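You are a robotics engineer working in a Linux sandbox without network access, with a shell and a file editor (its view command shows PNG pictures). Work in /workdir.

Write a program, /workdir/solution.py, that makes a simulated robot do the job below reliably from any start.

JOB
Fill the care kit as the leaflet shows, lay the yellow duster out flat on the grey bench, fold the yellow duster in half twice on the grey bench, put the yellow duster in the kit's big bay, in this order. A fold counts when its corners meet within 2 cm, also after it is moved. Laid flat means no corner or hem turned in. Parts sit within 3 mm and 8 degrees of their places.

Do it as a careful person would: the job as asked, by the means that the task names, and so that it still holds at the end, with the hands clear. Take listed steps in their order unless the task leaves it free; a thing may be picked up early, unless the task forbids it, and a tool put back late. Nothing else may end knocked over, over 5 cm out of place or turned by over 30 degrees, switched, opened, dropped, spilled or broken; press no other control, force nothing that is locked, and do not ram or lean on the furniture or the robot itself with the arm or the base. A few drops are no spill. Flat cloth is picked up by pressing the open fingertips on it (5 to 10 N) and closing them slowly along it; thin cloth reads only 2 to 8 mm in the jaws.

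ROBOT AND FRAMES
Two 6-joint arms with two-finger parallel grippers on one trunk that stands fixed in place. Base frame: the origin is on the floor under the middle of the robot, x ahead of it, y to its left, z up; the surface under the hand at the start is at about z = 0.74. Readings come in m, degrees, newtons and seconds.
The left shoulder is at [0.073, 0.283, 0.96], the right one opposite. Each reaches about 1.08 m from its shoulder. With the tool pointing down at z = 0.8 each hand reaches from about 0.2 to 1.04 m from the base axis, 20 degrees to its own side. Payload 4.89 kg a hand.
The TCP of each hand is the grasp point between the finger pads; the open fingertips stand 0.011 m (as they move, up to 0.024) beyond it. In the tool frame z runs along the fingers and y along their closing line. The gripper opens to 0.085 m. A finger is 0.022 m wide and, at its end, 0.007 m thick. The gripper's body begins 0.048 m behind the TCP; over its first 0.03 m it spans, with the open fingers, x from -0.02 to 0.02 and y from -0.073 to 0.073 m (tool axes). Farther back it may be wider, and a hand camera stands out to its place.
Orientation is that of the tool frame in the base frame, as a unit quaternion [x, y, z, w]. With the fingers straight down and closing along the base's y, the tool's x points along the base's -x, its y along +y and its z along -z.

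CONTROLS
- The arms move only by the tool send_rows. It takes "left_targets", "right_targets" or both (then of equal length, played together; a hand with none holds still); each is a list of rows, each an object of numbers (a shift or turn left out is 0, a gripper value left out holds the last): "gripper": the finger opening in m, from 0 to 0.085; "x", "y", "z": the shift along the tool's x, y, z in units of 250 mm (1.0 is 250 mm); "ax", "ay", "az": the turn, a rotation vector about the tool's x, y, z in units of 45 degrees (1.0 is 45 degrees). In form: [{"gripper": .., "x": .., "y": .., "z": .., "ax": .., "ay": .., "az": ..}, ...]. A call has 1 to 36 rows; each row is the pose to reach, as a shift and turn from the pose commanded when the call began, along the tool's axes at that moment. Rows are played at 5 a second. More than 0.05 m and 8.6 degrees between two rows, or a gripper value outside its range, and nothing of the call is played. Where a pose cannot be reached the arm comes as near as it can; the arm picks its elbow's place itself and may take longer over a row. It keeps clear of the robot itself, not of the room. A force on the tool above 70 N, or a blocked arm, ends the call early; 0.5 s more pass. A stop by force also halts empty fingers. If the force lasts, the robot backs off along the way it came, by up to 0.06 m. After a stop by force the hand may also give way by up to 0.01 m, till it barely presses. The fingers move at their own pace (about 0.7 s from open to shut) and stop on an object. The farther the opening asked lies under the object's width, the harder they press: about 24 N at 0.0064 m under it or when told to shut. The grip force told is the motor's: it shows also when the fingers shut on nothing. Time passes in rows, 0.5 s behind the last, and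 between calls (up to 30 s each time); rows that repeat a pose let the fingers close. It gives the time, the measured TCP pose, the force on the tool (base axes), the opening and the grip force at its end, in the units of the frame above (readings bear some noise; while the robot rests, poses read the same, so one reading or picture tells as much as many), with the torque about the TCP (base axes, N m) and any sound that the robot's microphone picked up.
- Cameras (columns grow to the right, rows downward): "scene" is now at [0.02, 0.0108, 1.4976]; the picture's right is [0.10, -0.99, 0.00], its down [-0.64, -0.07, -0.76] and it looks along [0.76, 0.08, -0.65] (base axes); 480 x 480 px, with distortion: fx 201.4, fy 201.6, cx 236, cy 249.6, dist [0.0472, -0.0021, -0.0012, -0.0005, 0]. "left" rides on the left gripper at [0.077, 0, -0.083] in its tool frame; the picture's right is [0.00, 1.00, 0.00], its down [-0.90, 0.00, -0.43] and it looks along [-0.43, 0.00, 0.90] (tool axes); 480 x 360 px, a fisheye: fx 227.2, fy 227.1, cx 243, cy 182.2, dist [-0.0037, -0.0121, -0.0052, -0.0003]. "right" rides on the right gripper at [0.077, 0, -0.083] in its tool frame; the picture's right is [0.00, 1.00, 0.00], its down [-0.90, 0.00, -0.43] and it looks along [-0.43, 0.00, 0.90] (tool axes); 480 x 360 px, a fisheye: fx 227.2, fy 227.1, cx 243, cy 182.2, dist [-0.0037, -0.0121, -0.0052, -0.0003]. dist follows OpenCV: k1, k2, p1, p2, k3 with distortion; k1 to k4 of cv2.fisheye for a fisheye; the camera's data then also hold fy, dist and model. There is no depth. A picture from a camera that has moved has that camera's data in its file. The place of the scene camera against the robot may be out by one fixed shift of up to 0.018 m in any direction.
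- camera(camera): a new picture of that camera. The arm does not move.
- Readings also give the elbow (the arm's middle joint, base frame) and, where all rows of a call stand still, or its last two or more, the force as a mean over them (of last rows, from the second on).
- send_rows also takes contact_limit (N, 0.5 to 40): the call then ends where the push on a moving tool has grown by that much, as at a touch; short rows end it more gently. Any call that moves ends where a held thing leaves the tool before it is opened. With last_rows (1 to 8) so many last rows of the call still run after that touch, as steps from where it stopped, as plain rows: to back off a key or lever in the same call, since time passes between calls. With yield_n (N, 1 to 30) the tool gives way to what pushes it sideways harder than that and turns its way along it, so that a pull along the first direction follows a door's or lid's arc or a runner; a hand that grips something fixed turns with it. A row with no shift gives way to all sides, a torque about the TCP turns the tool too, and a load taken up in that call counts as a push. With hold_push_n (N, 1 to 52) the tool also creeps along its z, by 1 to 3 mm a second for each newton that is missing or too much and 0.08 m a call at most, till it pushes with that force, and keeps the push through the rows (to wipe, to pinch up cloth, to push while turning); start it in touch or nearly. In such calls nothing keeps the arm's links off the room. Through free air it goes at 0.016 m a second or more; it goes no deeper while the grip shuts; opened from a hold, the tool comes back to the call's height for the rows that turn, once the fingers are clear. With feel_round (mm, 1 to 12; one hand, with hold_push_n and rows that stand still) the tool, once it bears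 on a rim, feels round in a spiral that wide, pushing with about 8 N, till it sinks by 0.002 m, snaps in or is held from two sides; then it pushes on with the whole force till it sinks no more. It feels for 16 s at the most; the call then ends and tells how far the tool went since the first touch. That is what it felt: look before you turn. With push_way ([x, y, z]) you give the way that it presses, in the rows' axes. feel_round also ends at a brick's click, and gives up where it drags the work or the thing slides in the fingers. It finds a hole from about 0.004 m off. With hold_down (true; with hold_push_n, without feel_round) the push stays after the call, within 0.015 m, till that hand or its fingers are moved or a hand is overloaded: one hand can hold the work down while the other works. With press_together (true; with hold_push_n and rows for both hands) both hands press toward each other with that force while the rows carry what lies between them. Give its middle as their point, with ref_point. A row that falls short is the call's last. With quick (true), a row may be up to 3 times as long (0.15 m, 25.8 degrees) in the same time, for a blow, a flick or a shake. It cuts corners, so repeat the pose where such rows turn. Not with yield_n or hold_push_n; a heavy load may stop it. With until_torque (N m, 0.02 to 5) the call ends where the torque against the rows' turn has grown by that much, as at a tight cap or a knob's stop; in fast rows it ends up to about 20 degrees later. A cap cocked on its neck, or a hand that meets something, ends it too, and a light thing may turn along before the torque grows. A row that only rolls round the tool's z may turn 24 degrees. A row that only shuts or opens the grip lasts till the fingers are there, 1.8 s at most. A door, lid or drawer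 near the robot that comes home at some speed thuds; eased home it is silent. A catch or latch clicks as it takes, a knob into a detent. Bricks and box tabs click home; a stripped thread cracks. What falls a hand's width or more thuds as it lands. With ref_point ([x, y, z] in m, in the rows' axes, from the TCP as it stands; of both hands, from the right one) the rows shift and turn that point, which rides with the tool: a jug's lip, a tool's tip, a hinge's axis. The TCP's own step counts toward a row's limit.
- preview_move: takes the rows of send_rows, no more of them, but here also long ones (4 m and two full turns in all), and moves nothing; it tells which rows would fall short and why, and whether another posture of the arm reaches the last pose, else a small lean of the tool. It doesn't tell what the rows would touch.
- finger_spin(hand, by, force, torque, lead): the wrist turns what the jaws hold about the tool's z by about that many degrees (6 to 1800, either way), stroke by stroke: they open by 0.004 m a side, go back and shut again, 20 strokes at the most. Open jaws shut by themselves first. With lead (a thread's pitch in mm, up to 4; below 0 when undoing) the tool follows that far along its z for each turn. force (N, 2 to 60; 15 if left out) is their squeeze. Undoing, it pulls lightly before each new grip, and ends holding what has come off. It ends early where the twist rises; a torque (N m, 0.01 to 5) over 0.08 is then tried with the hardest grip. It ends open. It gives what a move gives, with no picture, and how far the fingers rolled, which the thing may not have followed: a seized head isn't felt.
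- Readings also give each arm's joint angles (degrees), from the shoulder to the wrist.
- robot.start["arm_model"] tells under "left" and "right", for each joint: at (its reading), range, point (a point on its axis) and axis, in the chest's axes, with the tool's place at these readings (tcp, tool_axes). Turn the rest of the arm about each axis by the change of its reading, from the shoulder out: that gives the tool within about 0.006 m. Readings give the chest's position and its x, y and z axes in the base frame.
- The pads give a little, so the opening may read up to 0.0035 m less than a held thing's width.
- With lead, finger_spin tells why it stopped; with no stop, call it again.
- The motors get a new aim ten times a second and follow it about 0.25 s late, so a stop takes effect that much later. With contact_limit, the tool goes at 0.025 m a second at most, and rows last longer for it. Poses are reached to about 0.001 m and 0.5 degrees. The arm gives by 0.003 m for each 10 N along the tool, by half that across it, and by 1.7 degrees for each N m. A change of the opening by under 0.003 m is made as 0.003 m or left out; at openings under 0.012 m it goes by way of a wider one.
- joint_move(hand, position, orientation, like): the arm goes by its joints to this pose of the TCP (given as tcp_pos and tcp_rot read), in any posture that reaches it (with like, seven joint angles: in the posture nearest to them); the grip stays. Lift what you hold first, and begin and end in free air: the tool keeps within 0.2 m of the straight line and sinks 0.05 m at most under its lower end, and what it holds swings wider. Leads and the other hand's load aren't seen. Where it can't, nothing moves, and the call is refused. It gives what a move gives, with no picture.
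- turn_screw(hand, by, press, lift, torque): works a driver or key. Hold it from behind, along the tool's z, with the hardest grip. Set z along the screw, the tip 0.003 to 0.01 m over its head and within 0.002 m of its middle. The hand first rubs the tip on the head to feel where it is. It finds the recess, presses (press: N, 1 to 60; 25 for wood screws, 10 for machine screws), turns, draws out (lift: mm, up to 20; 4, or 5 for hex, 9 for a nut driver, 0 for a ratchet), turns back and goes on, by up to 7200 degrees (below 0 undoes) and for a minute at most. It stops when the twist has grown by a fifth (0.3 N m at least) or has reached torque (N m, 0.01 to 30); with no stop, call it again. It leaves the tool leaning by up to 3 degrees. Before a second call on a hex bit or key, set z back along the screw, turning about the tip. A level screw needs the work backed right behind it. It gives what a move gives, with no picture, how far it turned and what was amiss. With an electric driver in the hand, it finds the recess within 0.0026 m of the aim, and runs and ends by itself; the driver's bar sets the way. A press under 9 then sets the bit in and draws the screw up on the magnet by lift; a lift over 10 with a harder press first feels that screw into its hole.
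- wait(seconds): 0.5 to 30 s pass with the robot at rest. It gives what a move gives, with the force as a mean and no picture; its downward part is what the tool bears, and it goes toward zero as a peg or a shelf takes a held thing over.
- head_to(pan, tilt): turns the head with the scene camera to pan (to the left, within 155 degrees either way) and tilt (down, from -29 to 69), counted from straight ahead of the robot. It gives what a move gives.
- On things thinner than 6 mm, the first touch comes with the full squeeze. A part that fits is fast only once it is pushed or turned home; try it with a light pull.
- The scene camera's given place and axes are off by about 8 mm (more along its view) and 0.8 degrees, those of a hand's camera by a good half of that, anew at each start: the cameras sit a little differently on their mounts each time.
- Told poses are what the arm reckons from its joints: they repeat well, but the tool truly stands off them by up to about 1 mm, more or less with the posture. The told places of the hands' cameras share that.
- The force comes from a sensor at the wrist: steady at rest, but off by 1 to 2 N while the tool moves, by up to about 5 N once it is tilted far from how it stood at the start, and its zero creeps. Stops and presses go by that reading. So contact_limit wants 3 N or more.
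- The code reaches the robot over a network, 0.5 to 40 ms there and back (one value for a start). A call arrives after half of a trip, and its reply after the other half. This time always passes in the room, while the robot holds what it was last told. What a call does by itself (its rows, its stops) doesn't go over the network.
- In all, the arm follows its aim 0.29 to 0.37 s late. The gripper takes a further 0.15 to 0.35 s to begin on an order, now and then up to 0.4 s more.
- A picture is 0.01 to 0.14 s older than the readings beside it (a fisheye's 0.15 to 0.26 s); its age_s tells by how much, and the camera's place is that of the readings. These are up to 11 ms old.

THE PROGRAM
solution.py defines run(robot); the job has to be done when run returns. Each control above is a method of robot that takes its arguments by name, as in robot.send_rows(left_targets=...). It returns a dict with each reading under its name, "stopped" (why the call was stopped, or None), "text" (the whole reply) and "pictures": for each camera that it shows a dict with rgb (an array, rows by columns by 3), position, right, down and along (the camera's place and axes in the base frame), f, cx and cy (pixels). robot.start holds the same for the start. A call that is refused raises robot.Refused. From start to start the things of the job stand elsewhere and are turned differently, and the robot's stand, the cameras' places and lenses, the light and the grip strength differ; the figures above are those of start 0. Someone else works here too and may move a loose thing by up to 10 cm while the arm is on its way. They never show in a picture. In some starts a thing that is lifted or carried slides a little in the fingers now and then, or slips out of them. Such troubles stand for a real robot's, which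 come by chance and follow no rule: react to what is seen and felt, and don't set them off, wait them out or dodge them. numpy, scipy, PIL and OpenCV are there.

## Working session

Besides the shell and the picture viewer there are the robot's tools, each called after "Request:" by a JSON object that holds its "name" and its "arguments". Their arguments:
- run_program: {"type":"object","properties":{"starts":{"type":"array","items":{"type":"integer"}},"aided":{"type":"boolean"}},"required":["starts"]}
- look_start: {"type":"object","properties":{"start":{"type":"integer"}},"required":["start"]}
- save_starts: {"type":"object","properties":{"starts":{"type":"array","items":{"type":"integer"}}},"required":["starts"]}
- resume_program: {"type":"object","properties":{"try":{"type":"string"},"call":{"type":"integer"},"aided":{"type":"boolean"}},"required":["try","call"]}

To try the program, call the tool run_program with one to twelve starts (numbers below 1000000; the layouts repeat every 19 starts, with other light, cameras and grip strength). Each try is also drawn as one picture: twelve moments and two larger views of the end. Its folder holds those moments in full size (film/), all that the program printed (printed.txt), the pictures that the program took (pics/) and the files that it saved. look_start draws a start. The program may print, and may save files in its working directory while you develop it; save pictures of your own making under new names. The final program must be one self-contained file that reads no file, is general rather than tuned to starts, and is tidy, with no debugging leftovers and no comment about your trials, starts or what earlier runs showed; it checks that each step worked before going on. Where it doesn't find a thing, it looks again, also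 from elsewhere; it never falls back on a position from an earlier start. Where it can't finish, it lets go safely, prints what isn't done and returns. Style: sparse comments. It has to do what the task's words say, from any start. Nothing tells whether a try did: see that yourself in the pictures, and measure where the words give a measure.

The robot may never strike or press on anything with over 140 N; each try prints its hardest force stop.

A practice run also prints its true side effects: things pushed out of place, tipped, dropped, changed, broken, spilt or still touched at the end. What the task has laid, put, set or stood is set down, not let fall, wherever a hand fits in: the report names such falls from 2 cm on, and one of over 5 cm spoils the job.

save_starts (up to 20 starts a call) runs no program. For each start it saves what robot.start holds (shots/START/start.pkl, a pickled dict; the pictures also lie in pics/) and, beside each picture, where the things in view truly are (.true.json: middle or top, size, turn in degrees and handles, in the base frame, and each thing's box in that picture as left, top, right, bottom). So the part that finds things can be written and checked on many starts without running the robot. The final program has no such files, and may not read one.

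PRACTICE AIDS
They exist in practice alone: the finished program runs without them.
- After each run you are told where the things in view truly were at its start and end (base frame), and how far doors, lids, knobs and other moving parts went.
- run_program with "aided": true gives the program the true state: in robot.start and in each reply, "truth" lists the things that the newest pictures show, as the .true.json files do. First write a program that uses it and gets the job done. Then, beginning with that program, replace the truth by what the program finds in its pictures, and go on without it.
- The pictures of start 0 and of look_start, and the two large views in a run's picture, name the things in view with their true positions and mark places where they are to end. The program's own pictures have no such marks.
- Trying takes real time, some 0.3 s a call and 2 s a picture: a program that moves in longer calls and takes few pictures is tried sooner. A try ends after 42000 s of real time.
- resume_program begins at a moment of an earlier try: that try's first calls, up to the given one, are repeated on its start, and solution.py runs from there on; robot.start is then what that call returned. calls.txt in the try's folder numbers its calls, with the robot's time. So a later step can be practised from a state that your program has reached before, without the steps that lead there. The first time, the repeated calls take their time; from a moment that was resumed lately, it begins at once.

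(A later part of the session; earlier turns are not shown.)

```bash
cd /workdir; mkdir -p dev; cat > dev/tr.py <<'E'
import json,numpy as np
def truth(i):
    d={}
    for c in ['scene','left','right']:
        t=json.load(open(f'/workdir/shots/{i}/pics/000_{c}.true.json'))['things']
        for o in t: d[o['name']]=o
    return d
E
python3 -c "
import sys; sys.path.insert(0,'dev')
from tr import *
for i in range(19):
    d=truth(i)
    b=np.array(d['grey bench']['top'][:2])
    f=lambda n:(np.round(np.array(d[n]['centre'][:2])-b,3).tolist(),d[n].get('yaw'),d[n].get('tilt')) if n in d else None
    print(i,b,'tray',f('care kit tray'),'board',f('polish parts board'),'leaf',f('care kit leaflet'),'dust',f('yellow duster')[0],d['yellow duster']['lies_open'])
    print('     ',[ (n[:9],f(n)[0],f(n)[2]) for n in ['green wax tin','red wax tin','oil bottle','round wax brush']], [n for n in d if n not in truth(2)], [d[n]['tilt'] for n in d if 'stick' in n])
"
python3 -c "
from PIL import Image
ims=[Image.open(f'shots/{i}/pics/000_scene.png').crop((90,150,400,350)).resize((620,400),Image.LANCZOS) for i in [0,2,4,5,7,10]]
W=Image.new('RGB',(1860,800))
for k,im in enumerate(ims): W.paste(im,((k%3)*620,(k//3)*400))
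W.save('dev/a.png')
"
```

```text
0 [0.845 0.11 ] tray ([-0.14, 0.325], -90.0, 0) board ([-0.139, -0.316], -89.0, 0) leaf None dust [-0.135, 0.007] 0.2
      [('green wax', [-0.068, -0.38], 0), ('red wax t', [-0.302, -0.377], 14), ('oil bottl', [0.085, -0.357], 90), ('round wax', [-0.095, -0.292], 0)] [] [0, 0, 0, 0]
1 [0.845 0.11 ] tray ([-0.14, 0.325], -90.0, 0) board None leaf None dust [-0.18, -0.033] 0.21
      [('green wax', [0.001, -0.266], 0), ('red wax t', [-0.282, -0.266], 0), ('oil bottl', [0.075, -0.369], 90), ('round wax', [-0.109, -0.364], 0)] [] [0, 0, 0, 0]
2 [0.745 0.01 ] tray ([-0.14, 0.325], -90.0, 0) board ([-0.144, -0.308], -76.0, 0) leaf ([0.17, 0.035], -95.0, 0) dust [-0.141, -0.024] 0.2
      [('green wax', [-0.234, -0.25], 0), ('red wax t', [-0.301, -0.347], 16), ('oil bottl', [-0.013, -0.246], 0), ('round wax', [-0.046, -0.329], 0)] [] [0, 0, 0, 0]
3 [0.845 0.06 ] tray ([-0.14, 0.325], -90.0, 0) board ([-0.147, -0.328], -87.0, 0) leaf None dust [-0.132, -0.028] 0.19
      [('green wax', [-0.011, -0.39], 0), ('red wax t', [-0.273, -0.253], 0), ('oil bottl', [-0.07, -0.243], 0), ('round wax', [-0.281, -0.313], 0)] [] [0, 0, 0, 0]
4 [0.745 0.01 ] tray ([-0.14, 0.325], -90.0, 0) board ([-0.142, -0.346], -99.0, 0) leaf ([0.184, 0.105], -100.0, 0) dust [-0.134, 0.022] 0.21
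      [('green wax', [0.033, -0.308], 13), ('red wax t', [-0.272, -0.239], 0), ('oil bottl', [-0.079, -0.271], 0), ('round wax', [-0.076, -0.39], 0)] [] [0, 0, 0, 0]
5 [0.695 0.06 ] tray ([-0.14, 0.325], -90.0, 0) board ([-0.154, -0.304], -81.0, 0) leaf ([0.147, -0.032], -84.0, 0) dust [-0.171, -0.025] 0.2
      [('green wax', [-0.143, -0.365], 0), ('red wax t', [-0.276, -0.249], 0), ('oil bottl', [-0.108, -0.241], 0), ('round wax', [0.015, -0.301], 0)] [] [0, 0, 0, 0]
6 [ 0.895 -0.04 ] tray ([-0.14, 0.325], -90.0, 0) board ([-0.166, -0.331], -97.0, 0) leaf None dust [-0.166, -0.032] 0.21
      [('green wax', [-0.003, -0.327], 15), ('red wax t', [-0.227, -0.25], 0), ('oil bottl', [-0.093, -0.294], 0), ('round wax', [-0.085, -0.394], 0)] [] [0, 0, 0, 0]
7 [ 0.695 -0.04 ] tray ([-0.14, 0.325], -90.0, 0) board ([-0.178, -0.317], -88.0, 0) leaf ([0.155, 0.042], -88.0, 0) dust [-0.225, -0.039] 0.23
      [('green wax', [-0.126, -0.364], 0), ('red wax t', [-0.307, -0.244], 0), ('oil bottl', [-0.196, -0.391], 0), ('round wax', [0.008, -0.258], 0)] [] [0, 0, 0, 0]
8 [0.795 0.01 ] tray ([-0.14, 0.325], -90.0, 0) board ([-0.122, -0.33], -88.0, 0) leaf None dust [-0.221, 0.027] 0.2
      [('green wax', [0.003, -0.37], 0), ('red wax t', [-0.269, -0.316], 0), ('oil bottl', [-0.2, -0.269], 0), ('round wax', [-0.303, -0.372], 0)] [] [0, 0, 0, 0]
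9 [ 0.795 -0.04 ] tray ([-0.14, 0.325], -90.0, 0) board ([-0.163, -0.324], -85.0, 0) leaf None dust [-0.172, 0.015] 0.18
      [('green wax', [-0.035, -0.375], 0), ('red wax t', [-0.285, -0.251], 0), ('oil bottl', [-0.043, -0.299], 0), ('round wax', [-0.114, -0.256], 0)] [] [0, 0, 0, 0]
10 [0.695 0.01 ] tray ([-0.14, 0.325], -90.0, 0) board ([-0.138, -0.322], -86.0, 0) leaf ([0.157, 0.105], -94.0, 0) dust [-0.157, -0.046] 0.21
      [('green wax', [-0.062, -0.337], 0), ('red wax t', [-0.3, -0.357], 14), ('oil bottl', [-0.093, -0.256], 0), ('round wax', [0.05, -0.262], 88)] [] [0, 0, 0, 0]
11 [ 0.795 -0.04 ] tray ([-0.14, 0.325], -90.0, 0) board ([-0.134, -0.338], -92.0, 0) leaf ([0.151, 0.074], -87.0, 0) dust [-0.198, 0.029] 0.19
      [('green wax', [0.03, -0.394], 13), ('red wax t', [-0.296, -0.258], 14), ('oil bottl', [-0.096, -0.326], 0), ('round wax', [-0.036, -0.26], 0)] [] [0, 0, 0, 0]
12 [0.895 0.11 ] tray ([-0.14, 0.325], -90.0, 0) board ([-0.127, -0.338], -92.0, 0) leaf None dust [-0.226, 0.04] 0.2
      [('green wax', [0.013, -0.27], 0), ('red wax t', [-0.198, -0.283], 0), ('oil bottl', [-0.341, -0.284], 90), ('round wax', [-0.075, -0.343], 0)] [] [0, 0, 0, 0]
13 [0.795 0.01 ] tray ([-0.14, 0.325], -90.0, 0) board ([-0.129, -0.32], -92.0, 0) leaf None dust [-0.162, 0.056] 0.19
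      [('green wax', [0.027, -0.397], 17), ('red wax t', [-0.301, -0.341], 11), ('oil bottl', [-0.042, -0.307], 0), ('round wax', [-0.089, -0.24], 0)] [] [0, 0, 0, 0]
14 [0.795 0.01 ] tray ([-0.14, 0.325], -90.0, 0) board ([-0.173, -0.313], -92.0, 0) leaf None dust [-0.219, 0.017] 0.2
      [('green wax', [-0.072, -0.34], 0), ('red wax t', [-0.234, -0.372], 0), ('oil bottl', [-0.045, -0.246], 0), ('round wax', [-0.14, -0.389], 0)] [] [0, 0, 0, 0]
15 [0.745 0.11 ] tray ([-0.14, 0.325], -90.0, 0) board ([-0.14, -0.325], -90.0, 0) leaf ([0.187, -0.017], -82.0, 0) dust [-0.166, 0.051] 0.2
      [('green wax', [-0.08, -0.396], 0), ('red wax t', [-0.268, -0.242], 0), ('oil bottl', [0.075, -0.326], 90), ('round wax', [0.0, -0.261], 0)] [] [0, 0, 0, 0]
16 [ 0.745 -0.09 ] tray ([-0.14, 0.325], -90.0, 0) board ([-0.152, -0.323], -94.0, 0) leaf ([0.181, 0.045], -87.0, 0) dust [-0.134, -0.014] 0.19
      [('green wax', [-0.149, -0.393], 0), ('red wax t', [-0.287, -0.242], 0), ('oil bottl', [-0.031, -0.31], 0), ('round wax', [0.044, -0.253], 88)] [] [0, 0, 0, 0]
17 [ 0.845 -0.09 ] tray ([-0.14, 0.325], -90.0, 0) board ([-0.167, -0.326], -93.0, 0) leaf None dust [-0.158, 0.021] 0.21
      [('green wax', [-0.048, -0.395], 0), ('red wax t', [-0.265, -0.259], 0), ('oil bottl', [-0.06, -0.314], 0), ('round wax', [-0.085, -0.257], 0)] [] [0, 0, 0, 0]
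18 [0.845 0.11 ] tray ([-0.14, 0.325], -90.0, 0) board ([-0.132, -0.32], -89.0, 0) leaf None dust [-0.16, 0.02] 0.22
      [('green wax', [-0.013, -0.382], 0), ('red wax t', [-0.289, -0.3], 19), ('oil bottl', [-0.051, -0.298], 0), ('round wax', [0.032, -0.286], 0)] [] [0, 0, 0, 0]
```

View /workdir/dev/a.png

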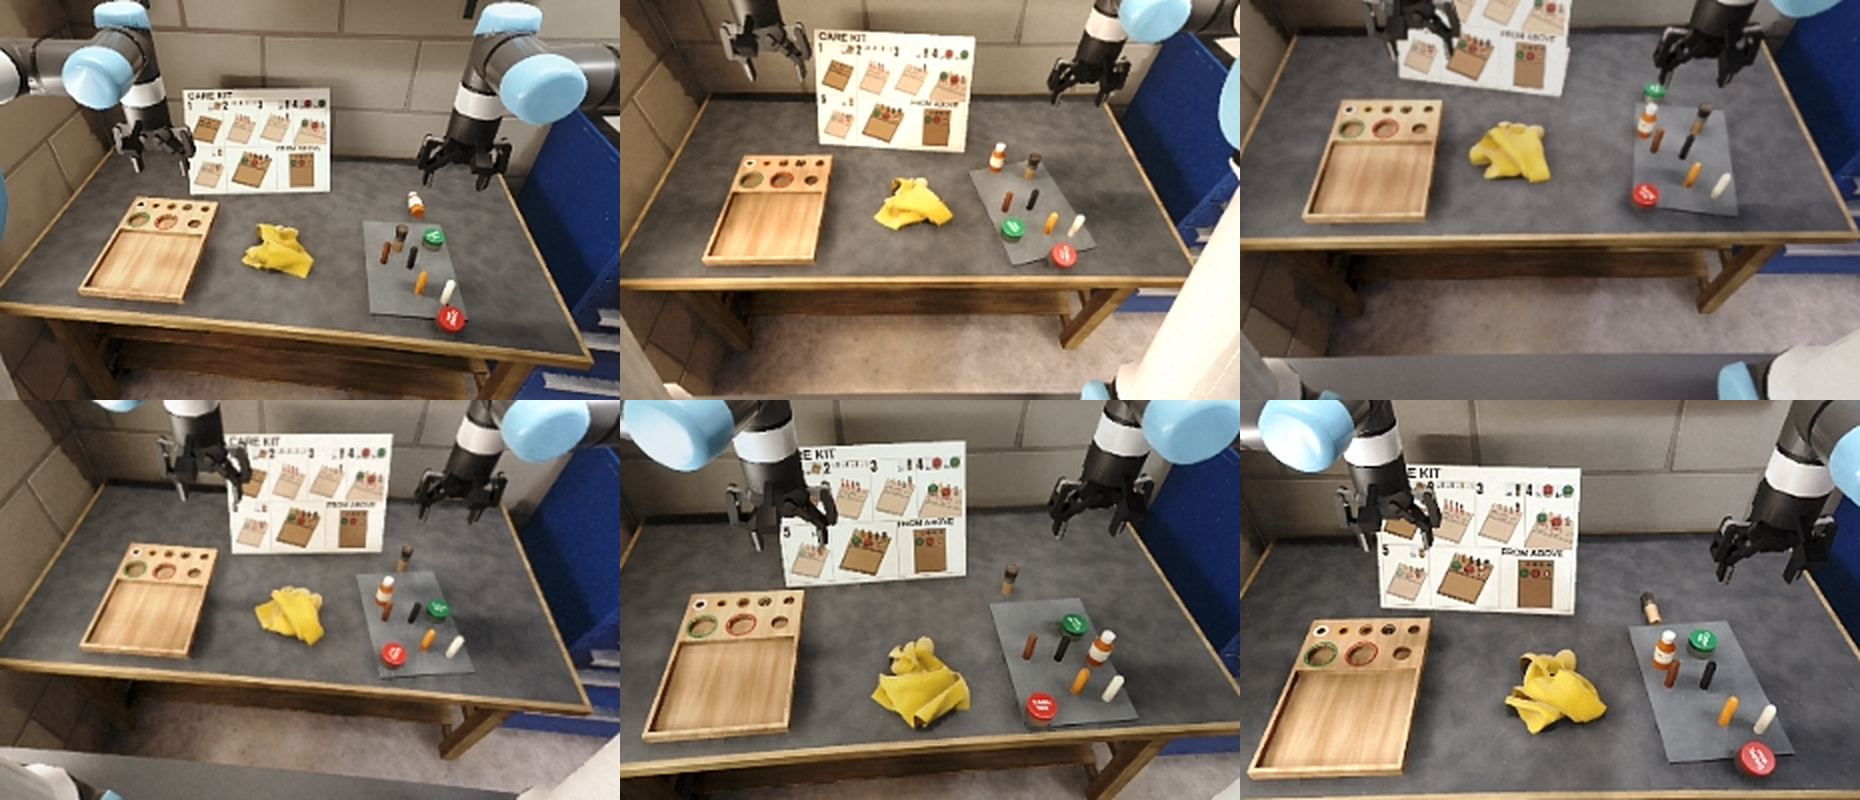

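Request:
{"name": "look_start", "arguments": {"start": 5}}

```text
time: 0.0
left_tcp_pos: [0.5289, 0.1858, 1.0858]
left_tcp_rot: [0.0, 1.0, 0.0, 0.001]
left_contact_force: [0.0, 0.0, 0.0]
left_moment: [0.0, 0.0, 0.0]
left_gripper_width: 0.0852
left_finger_force: 0.0
left_joint angles: [11.7, 2.5, 0.0, 95.8, 98.4, 90.0, 11.7]
left_elbow: [0.077, 0.4091, 1.385]
right_tcp_pos: [0.6001, -0.2568, 1.012]
right_tcp_rot: [0.001, 1.0, 0.001, 0.0]
right_contact_force: [0.0, 0.0, 0.0]
right_moment: [0.0, 0.0, 0.0]
right_gripper_width: 0.0852
right_finger_force: 0.1
right_joint angles: [3.1, 10.3, 0.0, 98.1, 108.5, 89.9, 3.1]
right_elbow: [0.1361, -0.4091, 1.3778]
chest position: [-0.0001, -0.0, 0.96]
chest axes: [[1.0, 0.0, 0.0], [0.0, 1.0, 0.0], [0.0, 0.0, 1.0]]
head pan, tilt: [4.7, 52.0]
pictures: runs/002_start5/pics/000_scene.png, runs/002_start5/pics/000_right.png, runs/002_start5/pics/000_left.png
```

View /workdir/runs/002_start5/pics/000_scene.png

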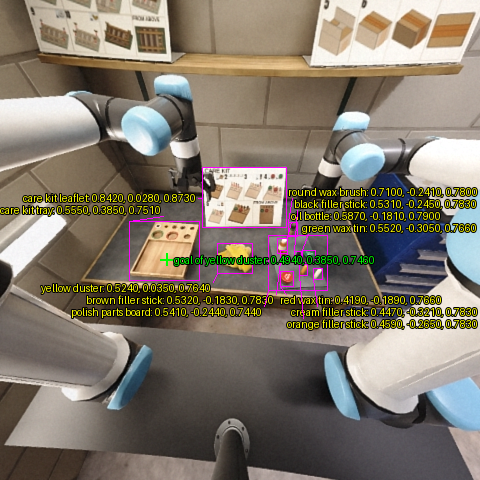

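```bash
cd /workdir; python3 -c "
from PIL import Image
ims=[Image.open(f'shots/{i}/pics/000_{c}.png').resize((720,540),Image.LANCZOS) for i in [5,10] for c in ['left','right']]
W=Image.new('RGB',(1440,1080))
for k,im in enumerate(ims): W.paste(im,((k%2)*720,(k//2)*540))
W.save('dev/a.png')
"; python3 -c "
import sys; sys.path.insert(0,'dev')
from tr import *
for i in range(19):
    d=truth(i)['yellow duster']
    print(i,{k:v for k,v in d.items() if k not in ('box','name','corners')})
"
```

```text
0 {'centre': [0.71, 0.117, 0.761], 'top_z': 0.81, 'own_corners': [[0.76, 0.178, 0.741], [0.799, 0.079, 0.741], [0.659, 0.146, 0.762], [0.68, 0.21, 0.741]], 'lies_open': 0.2}
1 {'centre': [0.665, 0.077, 0.761], 'top_z': 0.801, 'own_corners': [[0.732, 0.108, 0.748], [0.743, 0.009, 0.746], [0.628, 0.101, 0.792], [0.671, 0.191, 0.741]], 'lies_open': 0.21}
2 {'centre': [0.604, -0.014, 0.762], 'top_z': 0.798, 'own_corners': [[0.658, 0.052, 0.741], [0.701, -0.037, 0.741], [0.585, 0.015, 0.797], [0.57, 0.09, 0.741]], 'lies_open': 0.2}
3 {'centre': [0.713, 0.032, 0.763], 'top_z': 0.815, 'own_corners': [[0.772, 0.046, 0.741], [0.784, -0.042, 0.744], [0.682, 0.081, 0.781], [0.681, 0.134, 0.744]], 'lies_open': 0.19}
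4 {'centre': [0.611, 0.032, 0.762], 'top_z': 0.812, 'own_corners': [[0.67, 0.067, 0.741], [0.701, -0.02, 0.741], [0.617, 0.049, 0.799], [0.584, 0.129, 0.741]], 'lies_open': 0.21}
5 {'centre': [0.524, 0.035, 0.764], 'top_z': 0.821, 'own_corners': [[0.578, 0.054, 0.741], [0.593, -0.029, 0.741], [0.506, 0.065, 0.807], [0.545, 0.136, 0.741]], 'lies_open': 0.2}
6 {'centre': [0.729, -0.072, 0.761], 'top_z': 0.808, 'own_corners': [[0.77, -0.007, 0.741], [0.832, -0.082, 0.743], [0.684, -0.051, 0.79], [0.663, 0.025, 0.741]], 'lies_open': 0.21}
7 {'centre': [0.47, -0.079, 0.758], 'top_z': 0.801, 'own_corners': [[0.526, -0.046, 0.741], [0.581, -0.102, 0.741], [0.399, -0.061, 0.741], [0.449, 0.02, 0.741]], 'lies_open': 0.23}
8 {'centre': [0.574, 0.037, 0.761], 'top_z': 0.804, 'own_corners': [[0.627, 0.062, 0.741], [0.672, -0.006, 0.741], [0.542, 0.08, 0.784], [0.516, 0.113, 0.741]], 'lies_open': 0.2}
9 {'centre': [0.623, -0.025, 0.763], 'top_z': 0.797, 'own_corners': [[0.66, 0.036, 0.741], [0.718, -0.036, 0.742], [0.592, -0.006, 0.794], [0.532, 0.024, 0.742]], 'lies_open': 0.18}
10 {'centre': [0.538, -0.036, 0.762], 'top_z': 0.804, 'own_corners': [[0.598, 0.028, 0.741], [0.641, -0.07, 0.745], [0.504, -0.014, 0.798], [0.517, 0.04, 0.744]], 'lies_open': 0.21}
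11 {'centre': [0.597, -0.011, 0.762], 'top_z': 0.804, 'own_corners': [[0.666, 0.018, 0.741], [0.667, -0.083, 0.741], [0.595, 0.016, 0.801], [0.629, 0.089, 0.741]], 'lies_open': 0.19}
12 {'centre': [0.669, 0.15, 0.76], 'top_z': 0.806, 'own_corners': [[0.712, 0.197, 0.741], [0.767, 0.139, 0.741], [0.623, 0.169, 0.782], [0.61, 0.225, 0.741]], 'lies_open': 0.2}
13 {'centre': [0.633, 0.066, 0.764], 'top_z': 0.815, 'own_corners': [[0.704, 0.089, 0.741], [0.706, -0.005, 0.745], [0.587, 0.086, 0.793], [0.652, 0.161, 0.741]], 'lies_open': 0.19}
14 {'centre': [0.576, 0.027, 0.759], 'top_z': 0.793, 'own_corners': [[0.637, 0.057, 0.741], [0.66, -0.037, 0.741], [0.581, 0.069, 0.79], [0.558, 0.101, 0.741]], 'lies_open': 0.2}
15 {'centre': [0.579, 0.161, 0.761], 'top_z': 0.807, 'own_corners': [[0.636, 0.185, 0.741], [0.66, 0.102, 0.741], [0.574, 0.181, 0.803], [0.603, 0.251, 0.741]], 'lies_open': 0.2}
16 {'centre': [0.611, -0.104, 0.762], 'top_z': 0.817, 'own_corners': [[0.687, -0.066, 0.741], [0.695, -0.168, 0.749], [0.573, -0.056, 0.77], [0.602, -0.027, 0.741]], 'lies_open': 0.19}
17 {'centre': [0.687, -0.069, 0.76], 'top_z': 0.806, 'own_corners': [[0.755, -0.033, 0.754], [0.763, -0.142, 0.741], [0.654, -0.023, 0.784], [0.698, 0.043, 0.741]], 'lies_open': 0.21}
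18 {'centre': [0.685, 0.13, 0.759], 'top_z': 0.789, 'own_corners': [[0.742, 0.178, 0.741], [0.783, 0.082, 0.744], [0.675, 0.172, 0.785], [0.612, 0.211, 0.745]], 'lies_open': 0.22}
```

View /workdir/dev/a.png

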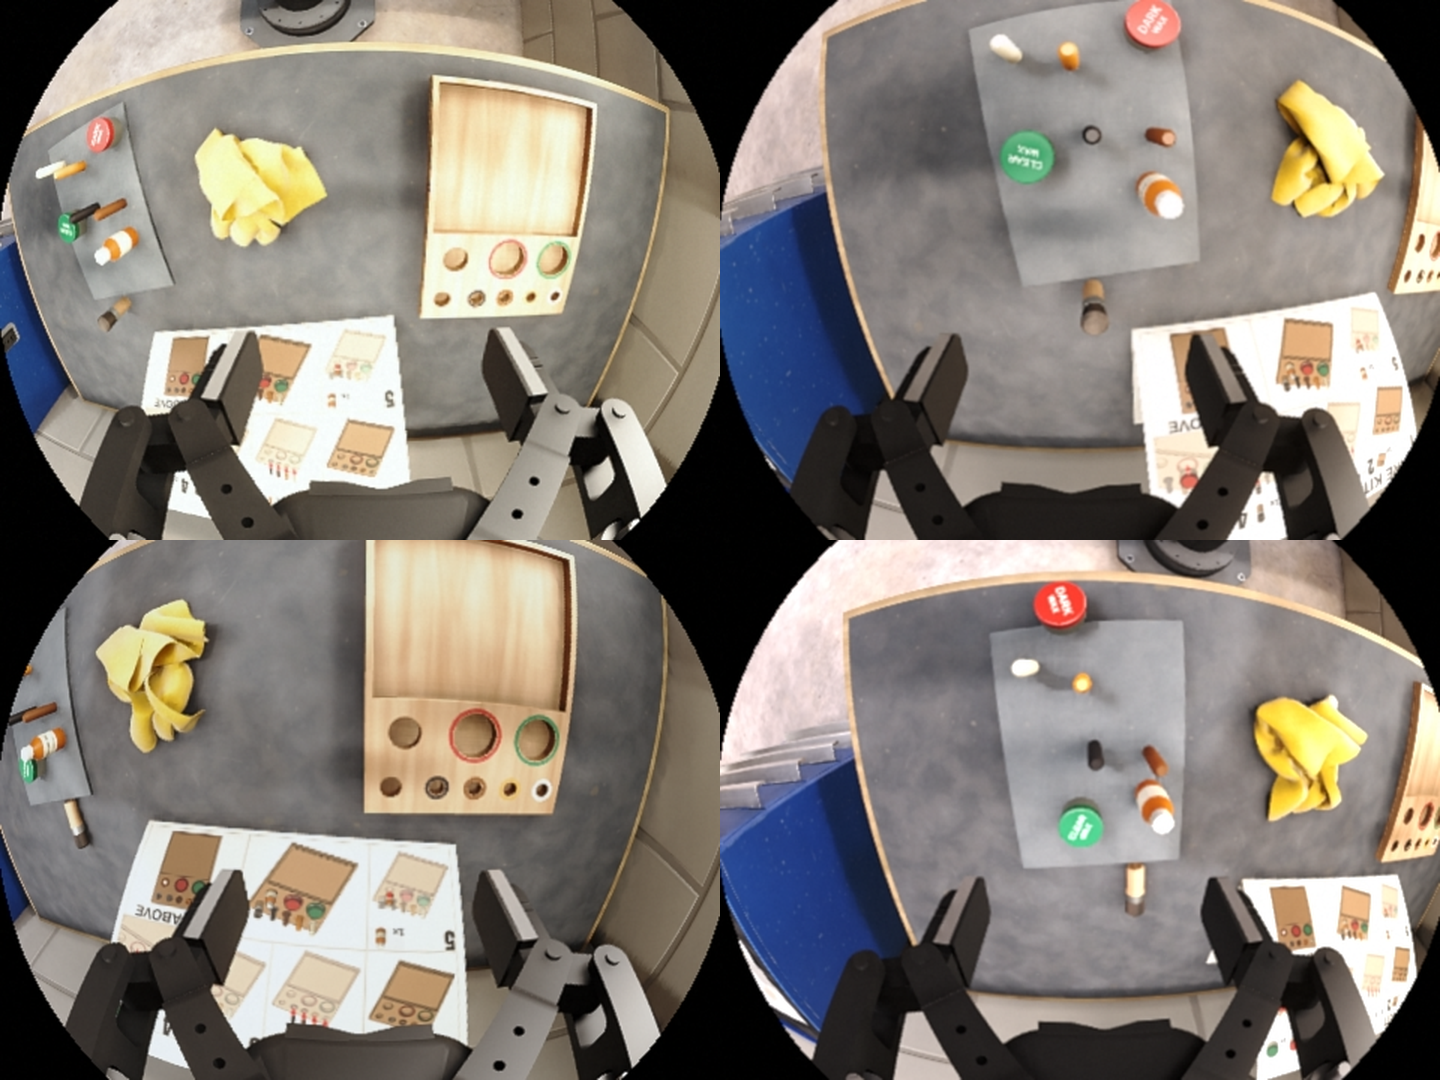

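```bash
cd /workdir; cat > dev/lib0.py <<'E'
import numpy as np, cv2
from scipy.spatial.transform import Rotation as Rot, Slerp
DOWN=np.array([[-1.,0,0],[0,1,0],[0,0,-1]])
def rz(d): return Rot.from_euler('z',d,degrees=True).as_matrix()
def ry(d): return Rot.from_euler('y',d,degrees=True).as_matrix()
def rx(d): return Rot.from_euler('x',d,degrees=True).as_matrix()
def down(yaw=0,pitch=0): return rz(yaw)@ry(-pitch)@DOWN
class Bot:
    def __init__(s,robot):
        s.r=robot; s.last=robot.start
    def pose(s,h):
        return np.array(s.last[h+'_tcp_pos'],float),Rot.from_quat(s.last[h+'_tcp_rot']).as_matrix()
    def row(s,h,p,R,g=None):
        p0,R0=s.pose(h)
        d=R0.T@(np.asarray(p)-p0)/0.25; a=np.degrees(Rot.from_matrix(R0.T@R).as_rotvec())/45
        r=dict(x=float(d[0]),y=float(d[1]),z=float(d[2]),ax=float(a[0]),ay=float(a[1]),az=float(a[2]))
        if g is not None: r['gripper']=float(g)
        return r
    def path(s,h,p,R=None,step=0.04,astep=8,n=None):
        p0,R0=s.pose(h); R=R0 if R is None else R; p=np.asarray(p,float)
        rv=Rot.from_matrix(R@R0.T).as_rotvec()
        if n is None: n=max(1,int(np.ceil(max(np.linalg.norm(p-p0)/step,np.degrees(np.linalg.norm(rv))/astep))))
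        return [(p0+(p-p0)*k/n,Rot.from_rotvec(rv*k/n).as_matrix()@R0) for k in range(1,n+1)]
    def play(s,paths,**kw):
        n=max(len(v) for v in paths.values())
        for a in range(0,n,36):
            args={h+'_targets':[s.row(h,*v[min(k,len(v)-1)]) for k in range(a,min(n,a+36))] for h,v in paths.items()}
            s.last=s.r.send_rows(**args,**kw)
            if s.last['stopped']: print('stopped',s.last['stopped']); break
        return s.last
    def move(s,h,p,R=None,g=None,step=0.04,astep=8,**kw):
        return s.play({h:[(a,b,g) for a,b in s.path(h,p,R,step,astep)]},**kw)
    def grip(s,h,g,n=1,**kw):
        p,R=s.pose(h); return s.play({h:[(p,R,g)]*n},**kw)
    def pic(s,c):
        r=s.r.camera(camera=c); return r['pictures'][c]
E
cat > solution.py <<'E'
import sys,os,time,pickle
print(os.getcwd(), os.path.exists('/workdir/dev/lib0.py'))
sys.path.insert(0,'/workdir/dev')
from lib0 import *
def run(robot):
    b=Bot(robot)
    print([a for a in dir(robot) if not a.startswith('_')])
    t=time.time()
    r=b.move('right',[0.55,-0.35,1.05],down())
    print(time.time()-t, r.keys(), r['text'], list(r['pictures']))
    for y in (0.13,0.03,-0.07):
        r=b.move('left',[0.70,y,0.96],down(0,55))
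        print(r['text'])
        t=time.time(); p=b.pic('left'); print(time.time()-t)
    b.move('left',[0.70,0.13,1.06],down(0,55));b.pic('left')
    b.move('left',[0.70,-0.07,1.06],down(0,55));b.pic('left')
    b.move('left',[0.6,0.2,1.06],down(0,0))
    b.move('left',[0.70,0.385,0.85],down(0,0));b.pic('left')
    b.move('left',[0.70,0.385,0.90],down(0,-25));b.pic('left')
    b.move('right',[0.58,-0.24,0.88],down());b.pic('right')
    b.move('right',[0.50,-0.24,0.88],down(0,20));b.pic('right')
E
```

```text
(no output)
```

Request:
{"name": "run_program", "arguments": {"starts": [5], "aided": true}}

```text
start 5: the program ran to its end; ended at 21 s after 20 calls; force stops 0; side effects: none; picture: runs/003_start5/film.png
truly, at the start (base frame, m): green wax tin middle [0.552, -0.305, 0.766], turned -106.0 degrees; red wax tin middle [0.419, -0.189, 0.766], turned 151.0 degrees; oil bottle middle [0.587, -0.181, 0.79], turned 21.0 degrees; cream filler stick middle [0.447, -0.321, 0.783], turned -81.0 degrees; orange filler stick middle [0.459, -0.265, 0.783], turned -81.0 degrees; brown filler stick middle [0.532, -0.183, 0.783], turned -81.0 degrees; black filler stick middle [0.531, -0.245, 0.783], turned -81.0 degrees; round wax brush middle [0.71, -0.241, 0.78], turned -5.0 degrees; yellow duster middle [0.524, 0.035, 0.764], its own corners [[0.578, 0.054, 0.741], [0.593, -0.029, 0.741], [0.506, 0.065, 0.807], [0.545, 0.136, 0.741]], 20% lying open; grey bench top [0.695, 0.06, 0.74], turned -90.0 degrees; kit's big bay top [0.494, 0.385, 0.746], turned -90.0 degrees; polish parts board middle [0.541, -0.244, 0.744], turned -81.0 degrees; care kit tray middle [0.555, 0.385, 0.751], turned -90.0 degrees; care kit leaflet middle [0.842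, 0.028, 0.873], turned -84.0 degrees
truly, at the end (base frame, m): green wax tin middle [0.552, -0.305, 0.766], turned -106.0 degrees; red wax tin middle [0.419, -0.189, 0.766], turned 151.0 degrees; oil bottle middle [0.587, -0.181, 0.79], turned 21.0 degrees; cream filler stick middle [0.447, -0.321, 0.783], turned -81.0 degrees; orange filler stick middle [0.459, -0.265, 0.783], turned -81.0 degrees; brown filler stick middle [0.532, -0.183, 0.783], turned -81.0 degrees; black filler stick middle [0.531, -0.245, 0.783], turned -81.0 degrees; round wax brush middle [0.71, -0.241, 0.78], turned -5.0 degrees; yellow duster middle [0.524, 0.035, 0.764], its own corners [[0.578, 0.054, 0.741], [0.593, -0.029, 0.741], [0.506, 0.065, 0.807], [0.545, 0.136, 0.741]], 20% lying open; grey bench top [0.695, 0.06, 0.74], turned -90.0 degrees; kit's big bay top [0.494, 0.385, 0.746], turned -90.0 degrees; polish parts board middle [0.541, -0.244, 0.744], turned -81.0 degrees; care kit tray middle [0.555, 0.385, 0.751], turned -90.0 degrees; care kit leaflet middle [0.842, 0.028, 0.873], turned -84.0 degrees
e: 4.3
left_tcp_pos: [0.6996, 0.1301, 0.9599]
left_tcp_rot: [-0.001, 0.888, 0.0, 0.46]
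left_contact_force: [-2.1, 0.0, 1.0]
left_moment: [-0.01, 0.0, 0.03]
left_gripper_width: 0.0852
left_finger_force: 0.1
left_joint angles: [18.6, 29.8, 0.0, 112.4, 195.5, 105.2, 11.1]
left_elbow: [0.258, 0.346, 1.329]
right_tcp_pos: [0.5501, -0.3495, 1.0499]
right_tcp_rot: [0.001, 1.0, 0.001, 0.0]
right_contact_force: [-0.3, 0.5, -0.1]
right_moment: [-0.06, -0.05, 0.0]
right_gripper_width: 0.0852
right_finger_force: 0.0
right_joint angles: [-7.6, -0.6, 0.0, 104.3, 103.8, 89.9, -7.5]
right_elbow: [0.0571, -0.4131, 1.3851]
left joints allow a turn about the tool's z of: [180.0, -160.0]
chest position: [-0.0001, -0.0, 0.96]
chest axes: [[1.0, 0.0, 0.0], [0.0, 1.0, 0.0], [0.0, 0.0, 1.0]]
head pan, tilt: [4.7, 52.0]
0.6736800670623779
time: 6.4
left_tcp_pos: [0.6997, 0.0296, 0.96]
left_tcp_rot: [-0.001, 0.886, 0.0, 0.463]
left_contact_force: [-1.6, 0.4, 0.5]
left_moment: [-0.03, -0.02, -0.03]
left_gripper_width: 0.0852
left_finger_force: 0.0
left_joint angles: [28.4, 35.2, 0.0, 102.0, 188.9, 113.0, 17.2]
left_elbow: [0.2721, 0.2979, 1.3069]
right_tcp_pos: [0.5501, -0.3495, 1.0499]
right_tcp_rot: [0.001, 1.0, 0.001, 0.0]
right_contact_force: [-0.2, 0.2, 0.0]
right_moment: [-0.02, -0.04, 0.02]
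right_gripper_width: 0.0852
right_finger_force: 0.0
right_joint angles: [-7.6, -0.6, 0.0, 104.3, 103.8, 89.9, -7.5]
right_elbow: [0.0571, -0.4131, 1.3851]
left joints allow a turn about the tool's z of: [190.0, -150.0]
chest position: [-0.0001, -0.0, 0.96]
chest axes: [[1.0, 0.0, 0.0], [0.0, 1.0, 0.0], [0.0, 0.0, 1.0]]
head pan, tilt: [4.7, 52.0]
0.8799176216125488
time: 7.9
left_tcp_pos: [0.7001, -0.0696, 0.9597]
left_tcp_rot: [0.002, 0.887, -0.001, 0.462]
left_contact_force: [-1.8, 0.4, 0.6]
left_moment: [-0.04, -0.03, -0.04]
left_gripper_width: 0.0852
left_finger_force: 0.1
left_joint angles: [36.1, 41.6, 0.0, 89.1, 179.9, 118.7, 22.5]
left_elbow: [0.2839, 0.2479, 1.278]
right_tcp_pos: [0.55, -0.3498, 1.0499]
right_tcp_rot: [0.001, 1.0, 0.001, 0.0]
right_contact_force: [0.2, 0.4, 0.3]
right_moment: [-0.04, 0.02, 0.02]
right_gripper_width: 0.0852
right_finger_force: 0.0
right_joint angles: [-7.6, -0.6, 0.0, 104.3, 103.8, 89.9, -7.5]
right_elbow: [0.0571, -0.4131, 1.3851]
left joints allow a turn about the tool's z of: [190.0, -150.0]
chest position: [-0.0001, -0.0, 0.96]
chest axes: [[1.0, -0.0001, 0.0], [0.0001, 1.0, 0.0], [0.0, 0.0, 1.0]]
head pan, tilt: [4.7, 52.0]
0.6599571704864502
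```

```bash
cd /workdir; ls -R runs/003_start5 | head -60; head -c 2500 runs/003_start5/printed.txt; cat runs/003_start5/calls.txt | cut -c1-200
```

```text
runs/003_start5:
calls.txt
film
film.png
pics
printed.txt
solution.py

runs/003_start5/film:
00_0s.png
01_0s.png
02_6s.png
03_6s.png
04_6s.png
05_12s.png
06_12s.png
07_18s.png
08_18s.png
09_18s.png
10_21s.png
11_21s.png

runs/003_start5/pics:
000_left.json
000_left.png
000_right.json
000_right.png
000_scene.json
000_scene.png
003_left.json
003_left.png
006_left.json
006_left.png
008_left.json
008_left.png
010_left.json
010_left.png
013_left.json
013_left.png
016_left.json
016_left.png
019_left.json
019_left.png
021_right.json
021_right.png
023_right.json
023_right.png
/workdir/runs/003_start5 True
['Refused', 'start']
1.247955322265625 dict_keys(['stopped', 'text', 'time', 'left_tcp_pos', 'left_tcp_rot', 'left_contact_force', 'left_moment', 'left_gripper_width', 'left_finger_force', 'left_joint angles', 'left_elbow', 'right_tcp_pos', 'right_tcp_rot', 'right_contact_force', 'right_moment', 'right_gripper_width', 'right_finger_force', 'right_joint angles', 'right_elbow', "right joints allow a turn about the tool's z of", 'chest position', 'chest axes', 'head pan, tilt', 'truth', 'pictures']) time: 1.3
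left_tcp_pos: [0.5289, 0.1856, 1.0858]
left_tcp_rot: [0.0, 1.0, 0.0, 0.001]
left_contact_force: [0.0, 0.1, -0.1]
left_moment: [-0.03, 0.0, 0.0]
left_gripper_width: 0.0852
left_finger_force: 0.0
left_joint angles: [11.7, 2.5, 0.0, 95.8, 98.4, 90.0, 11.7]
left_elbow: [0.077, 0.4091, 1.385]
right_tcp_pos: [0.55, -0.3498, 1.0499]
right_tcp_rot: [0.001, 1.0, 0.002, 0.002]
right_contact_force: [0.5, -0.1, -0.4]
right_moment: [0.01, 0.07, 0.01]
right_gripper_width: 0.0852
right_finger_force: 0.0
right_joint angles: [-7.7, -0.7, 0.0, 104.4, 103.9, 89.8, -7.6]
right_elbow: [0.0561, -0.4121, 1.3849]
right joints allow a turn about the tool's z of: [180.0, -160.0]
chest position: [-0.0001, -0.0, 0.96]
chest axes: [[1.0, -0.0001, 0.0], [0.0001, 1.0, 0.0], [0.0, 0.0, 1.0]]
head pan, tilt: [4.7, 52.0] []
time: 4.3
left_tcp_pos: [0.6996, 0.1301, 0.9599]
left_tcp_rot: [-0.001, 0.888, 0.0, 0.46]
left_contact_force: [-2.1, 0.0, 1.0]
left_moment: [-0.01, 0.0, 0.03]
left_gripper_width: 0.0852
left_finger_force: 0.1
left_joint angles: [18.6, 29.8, 0.0, 112.4, 195.5, 105.2, 11.1]
left_elbow: [0.258, 0.346, 1.329]
right_tcp_pos: [0.5501, -0.3495, 1.0499]
right_tcp_rot: [0.001, 1.0, 0.001, 0.0]
right_contact_force: [-0.3, 0.5, -0.1]
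right_moment: [-0.06, -0.05, 0.0]
right_gripper_width: 0.0852
right_finger_force: 0.0
right_joint angles: [-7.6, -0.6, 0.0, 104.3, 103.8, 89.9, -7.5]
right_elbow: [0.0571, -0.4131, 1.3851]
left joints allow a turn about the tool's z of: [180.0, -160.0]
chest position: [-0.0001, -0.0, 0.96]
chest axes: [[1.0, 0.0, 0.0], [0.0, 1.0, 0.0], [0.0, 0.0, 1.0]]
head pan, tilt: [4.7, 52.0]
0.6736800670623779
time: 6.4
left_tcp_pos: [0.6997, 0.0296, 0.96]
left_tcp_rot: [-0.001, 0.886, 0.0, 0.463]
left_contact_force: [-1.6, 0.4, 0.5]
left_moment: [-0.03, -0.02, -0.03]
left_gripper_width: 0.0852
left_finger_force: 0.0
left_joint angles: [28.4, 35.2, 0.0, 102.0, 188.9, 113.0, 17.2]
left_elbow: [0.2721, 0.2979, 1.3069]
right_tcp_pos: 1 1.3 s send_rows
2 4.3 s send_rows
3 4.3 s camera
4 6.4 s send_rows
5 6.5 s camera
6 7.9 s send_rows
7 7.9 s camera
8 9.9 s send_rows
9 9.9 s camera
10 11.9 s send_rows
11 11.9 s camera
12 14.2 s send_rows
13 16.4 s send_rows
14 16.4 s camera
15 17.9 s send_rows
16 17.9 s camera
17 19.8 s send_rows
18 19.8 s camera
19 21.1 s send_rows
20 21.1 s camera
```

```bash
cd /workdir; cat > dev/sheet.py <<'E'
import sys
from PIL import Image, ImageDraw
# usage: sheet.py out cols scale [r] files...
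out=sys.argv[1]; cols=int(sys.argv[2]); sc=float(sys.argv[3]); fs=sys.argv[4:]
rot=fs[0]=='r'
if rot: fs=fs[1:]
ims=[Image.open(f).convert('RGB') for f in fs]
if rot: ims=[i.rotate(180) if 'scene' not in f else i for i,f in zip(ims,fs)]
ims=[i.resize((int(i.width*sc),int(i.height*sc)),Image.LANCZOS) for i in ims]
w=max(i.width for i in ims); h=max(i.height for i in ims)
W=Image.new('RGB',(w*cols,h*((len(ims)+cols-1)//cols)))
for k,im in enumerate(ims):
    ImageDraw.Draw(im).text((3,3),'/'.join(fs[k].split('/')[-3:]).replace('pics/',''),fill=(0,255,255))
    W.paste(im,((k%cols)*w,(k//cols)*h))
W.save(out)
E
P=runs/003_start5/pics; python3 dev/sheet.py dev/a.png 2 2 r $P/003_left.png $P/006_left.png $P/008_left.png $P/010_left.png;  python3 dev/sheet.py dev/b.png 2 2 r $P/016_left.png $P/019_left.png $P/021_right.png $P/023_right.png
```

```text
(no output)
```

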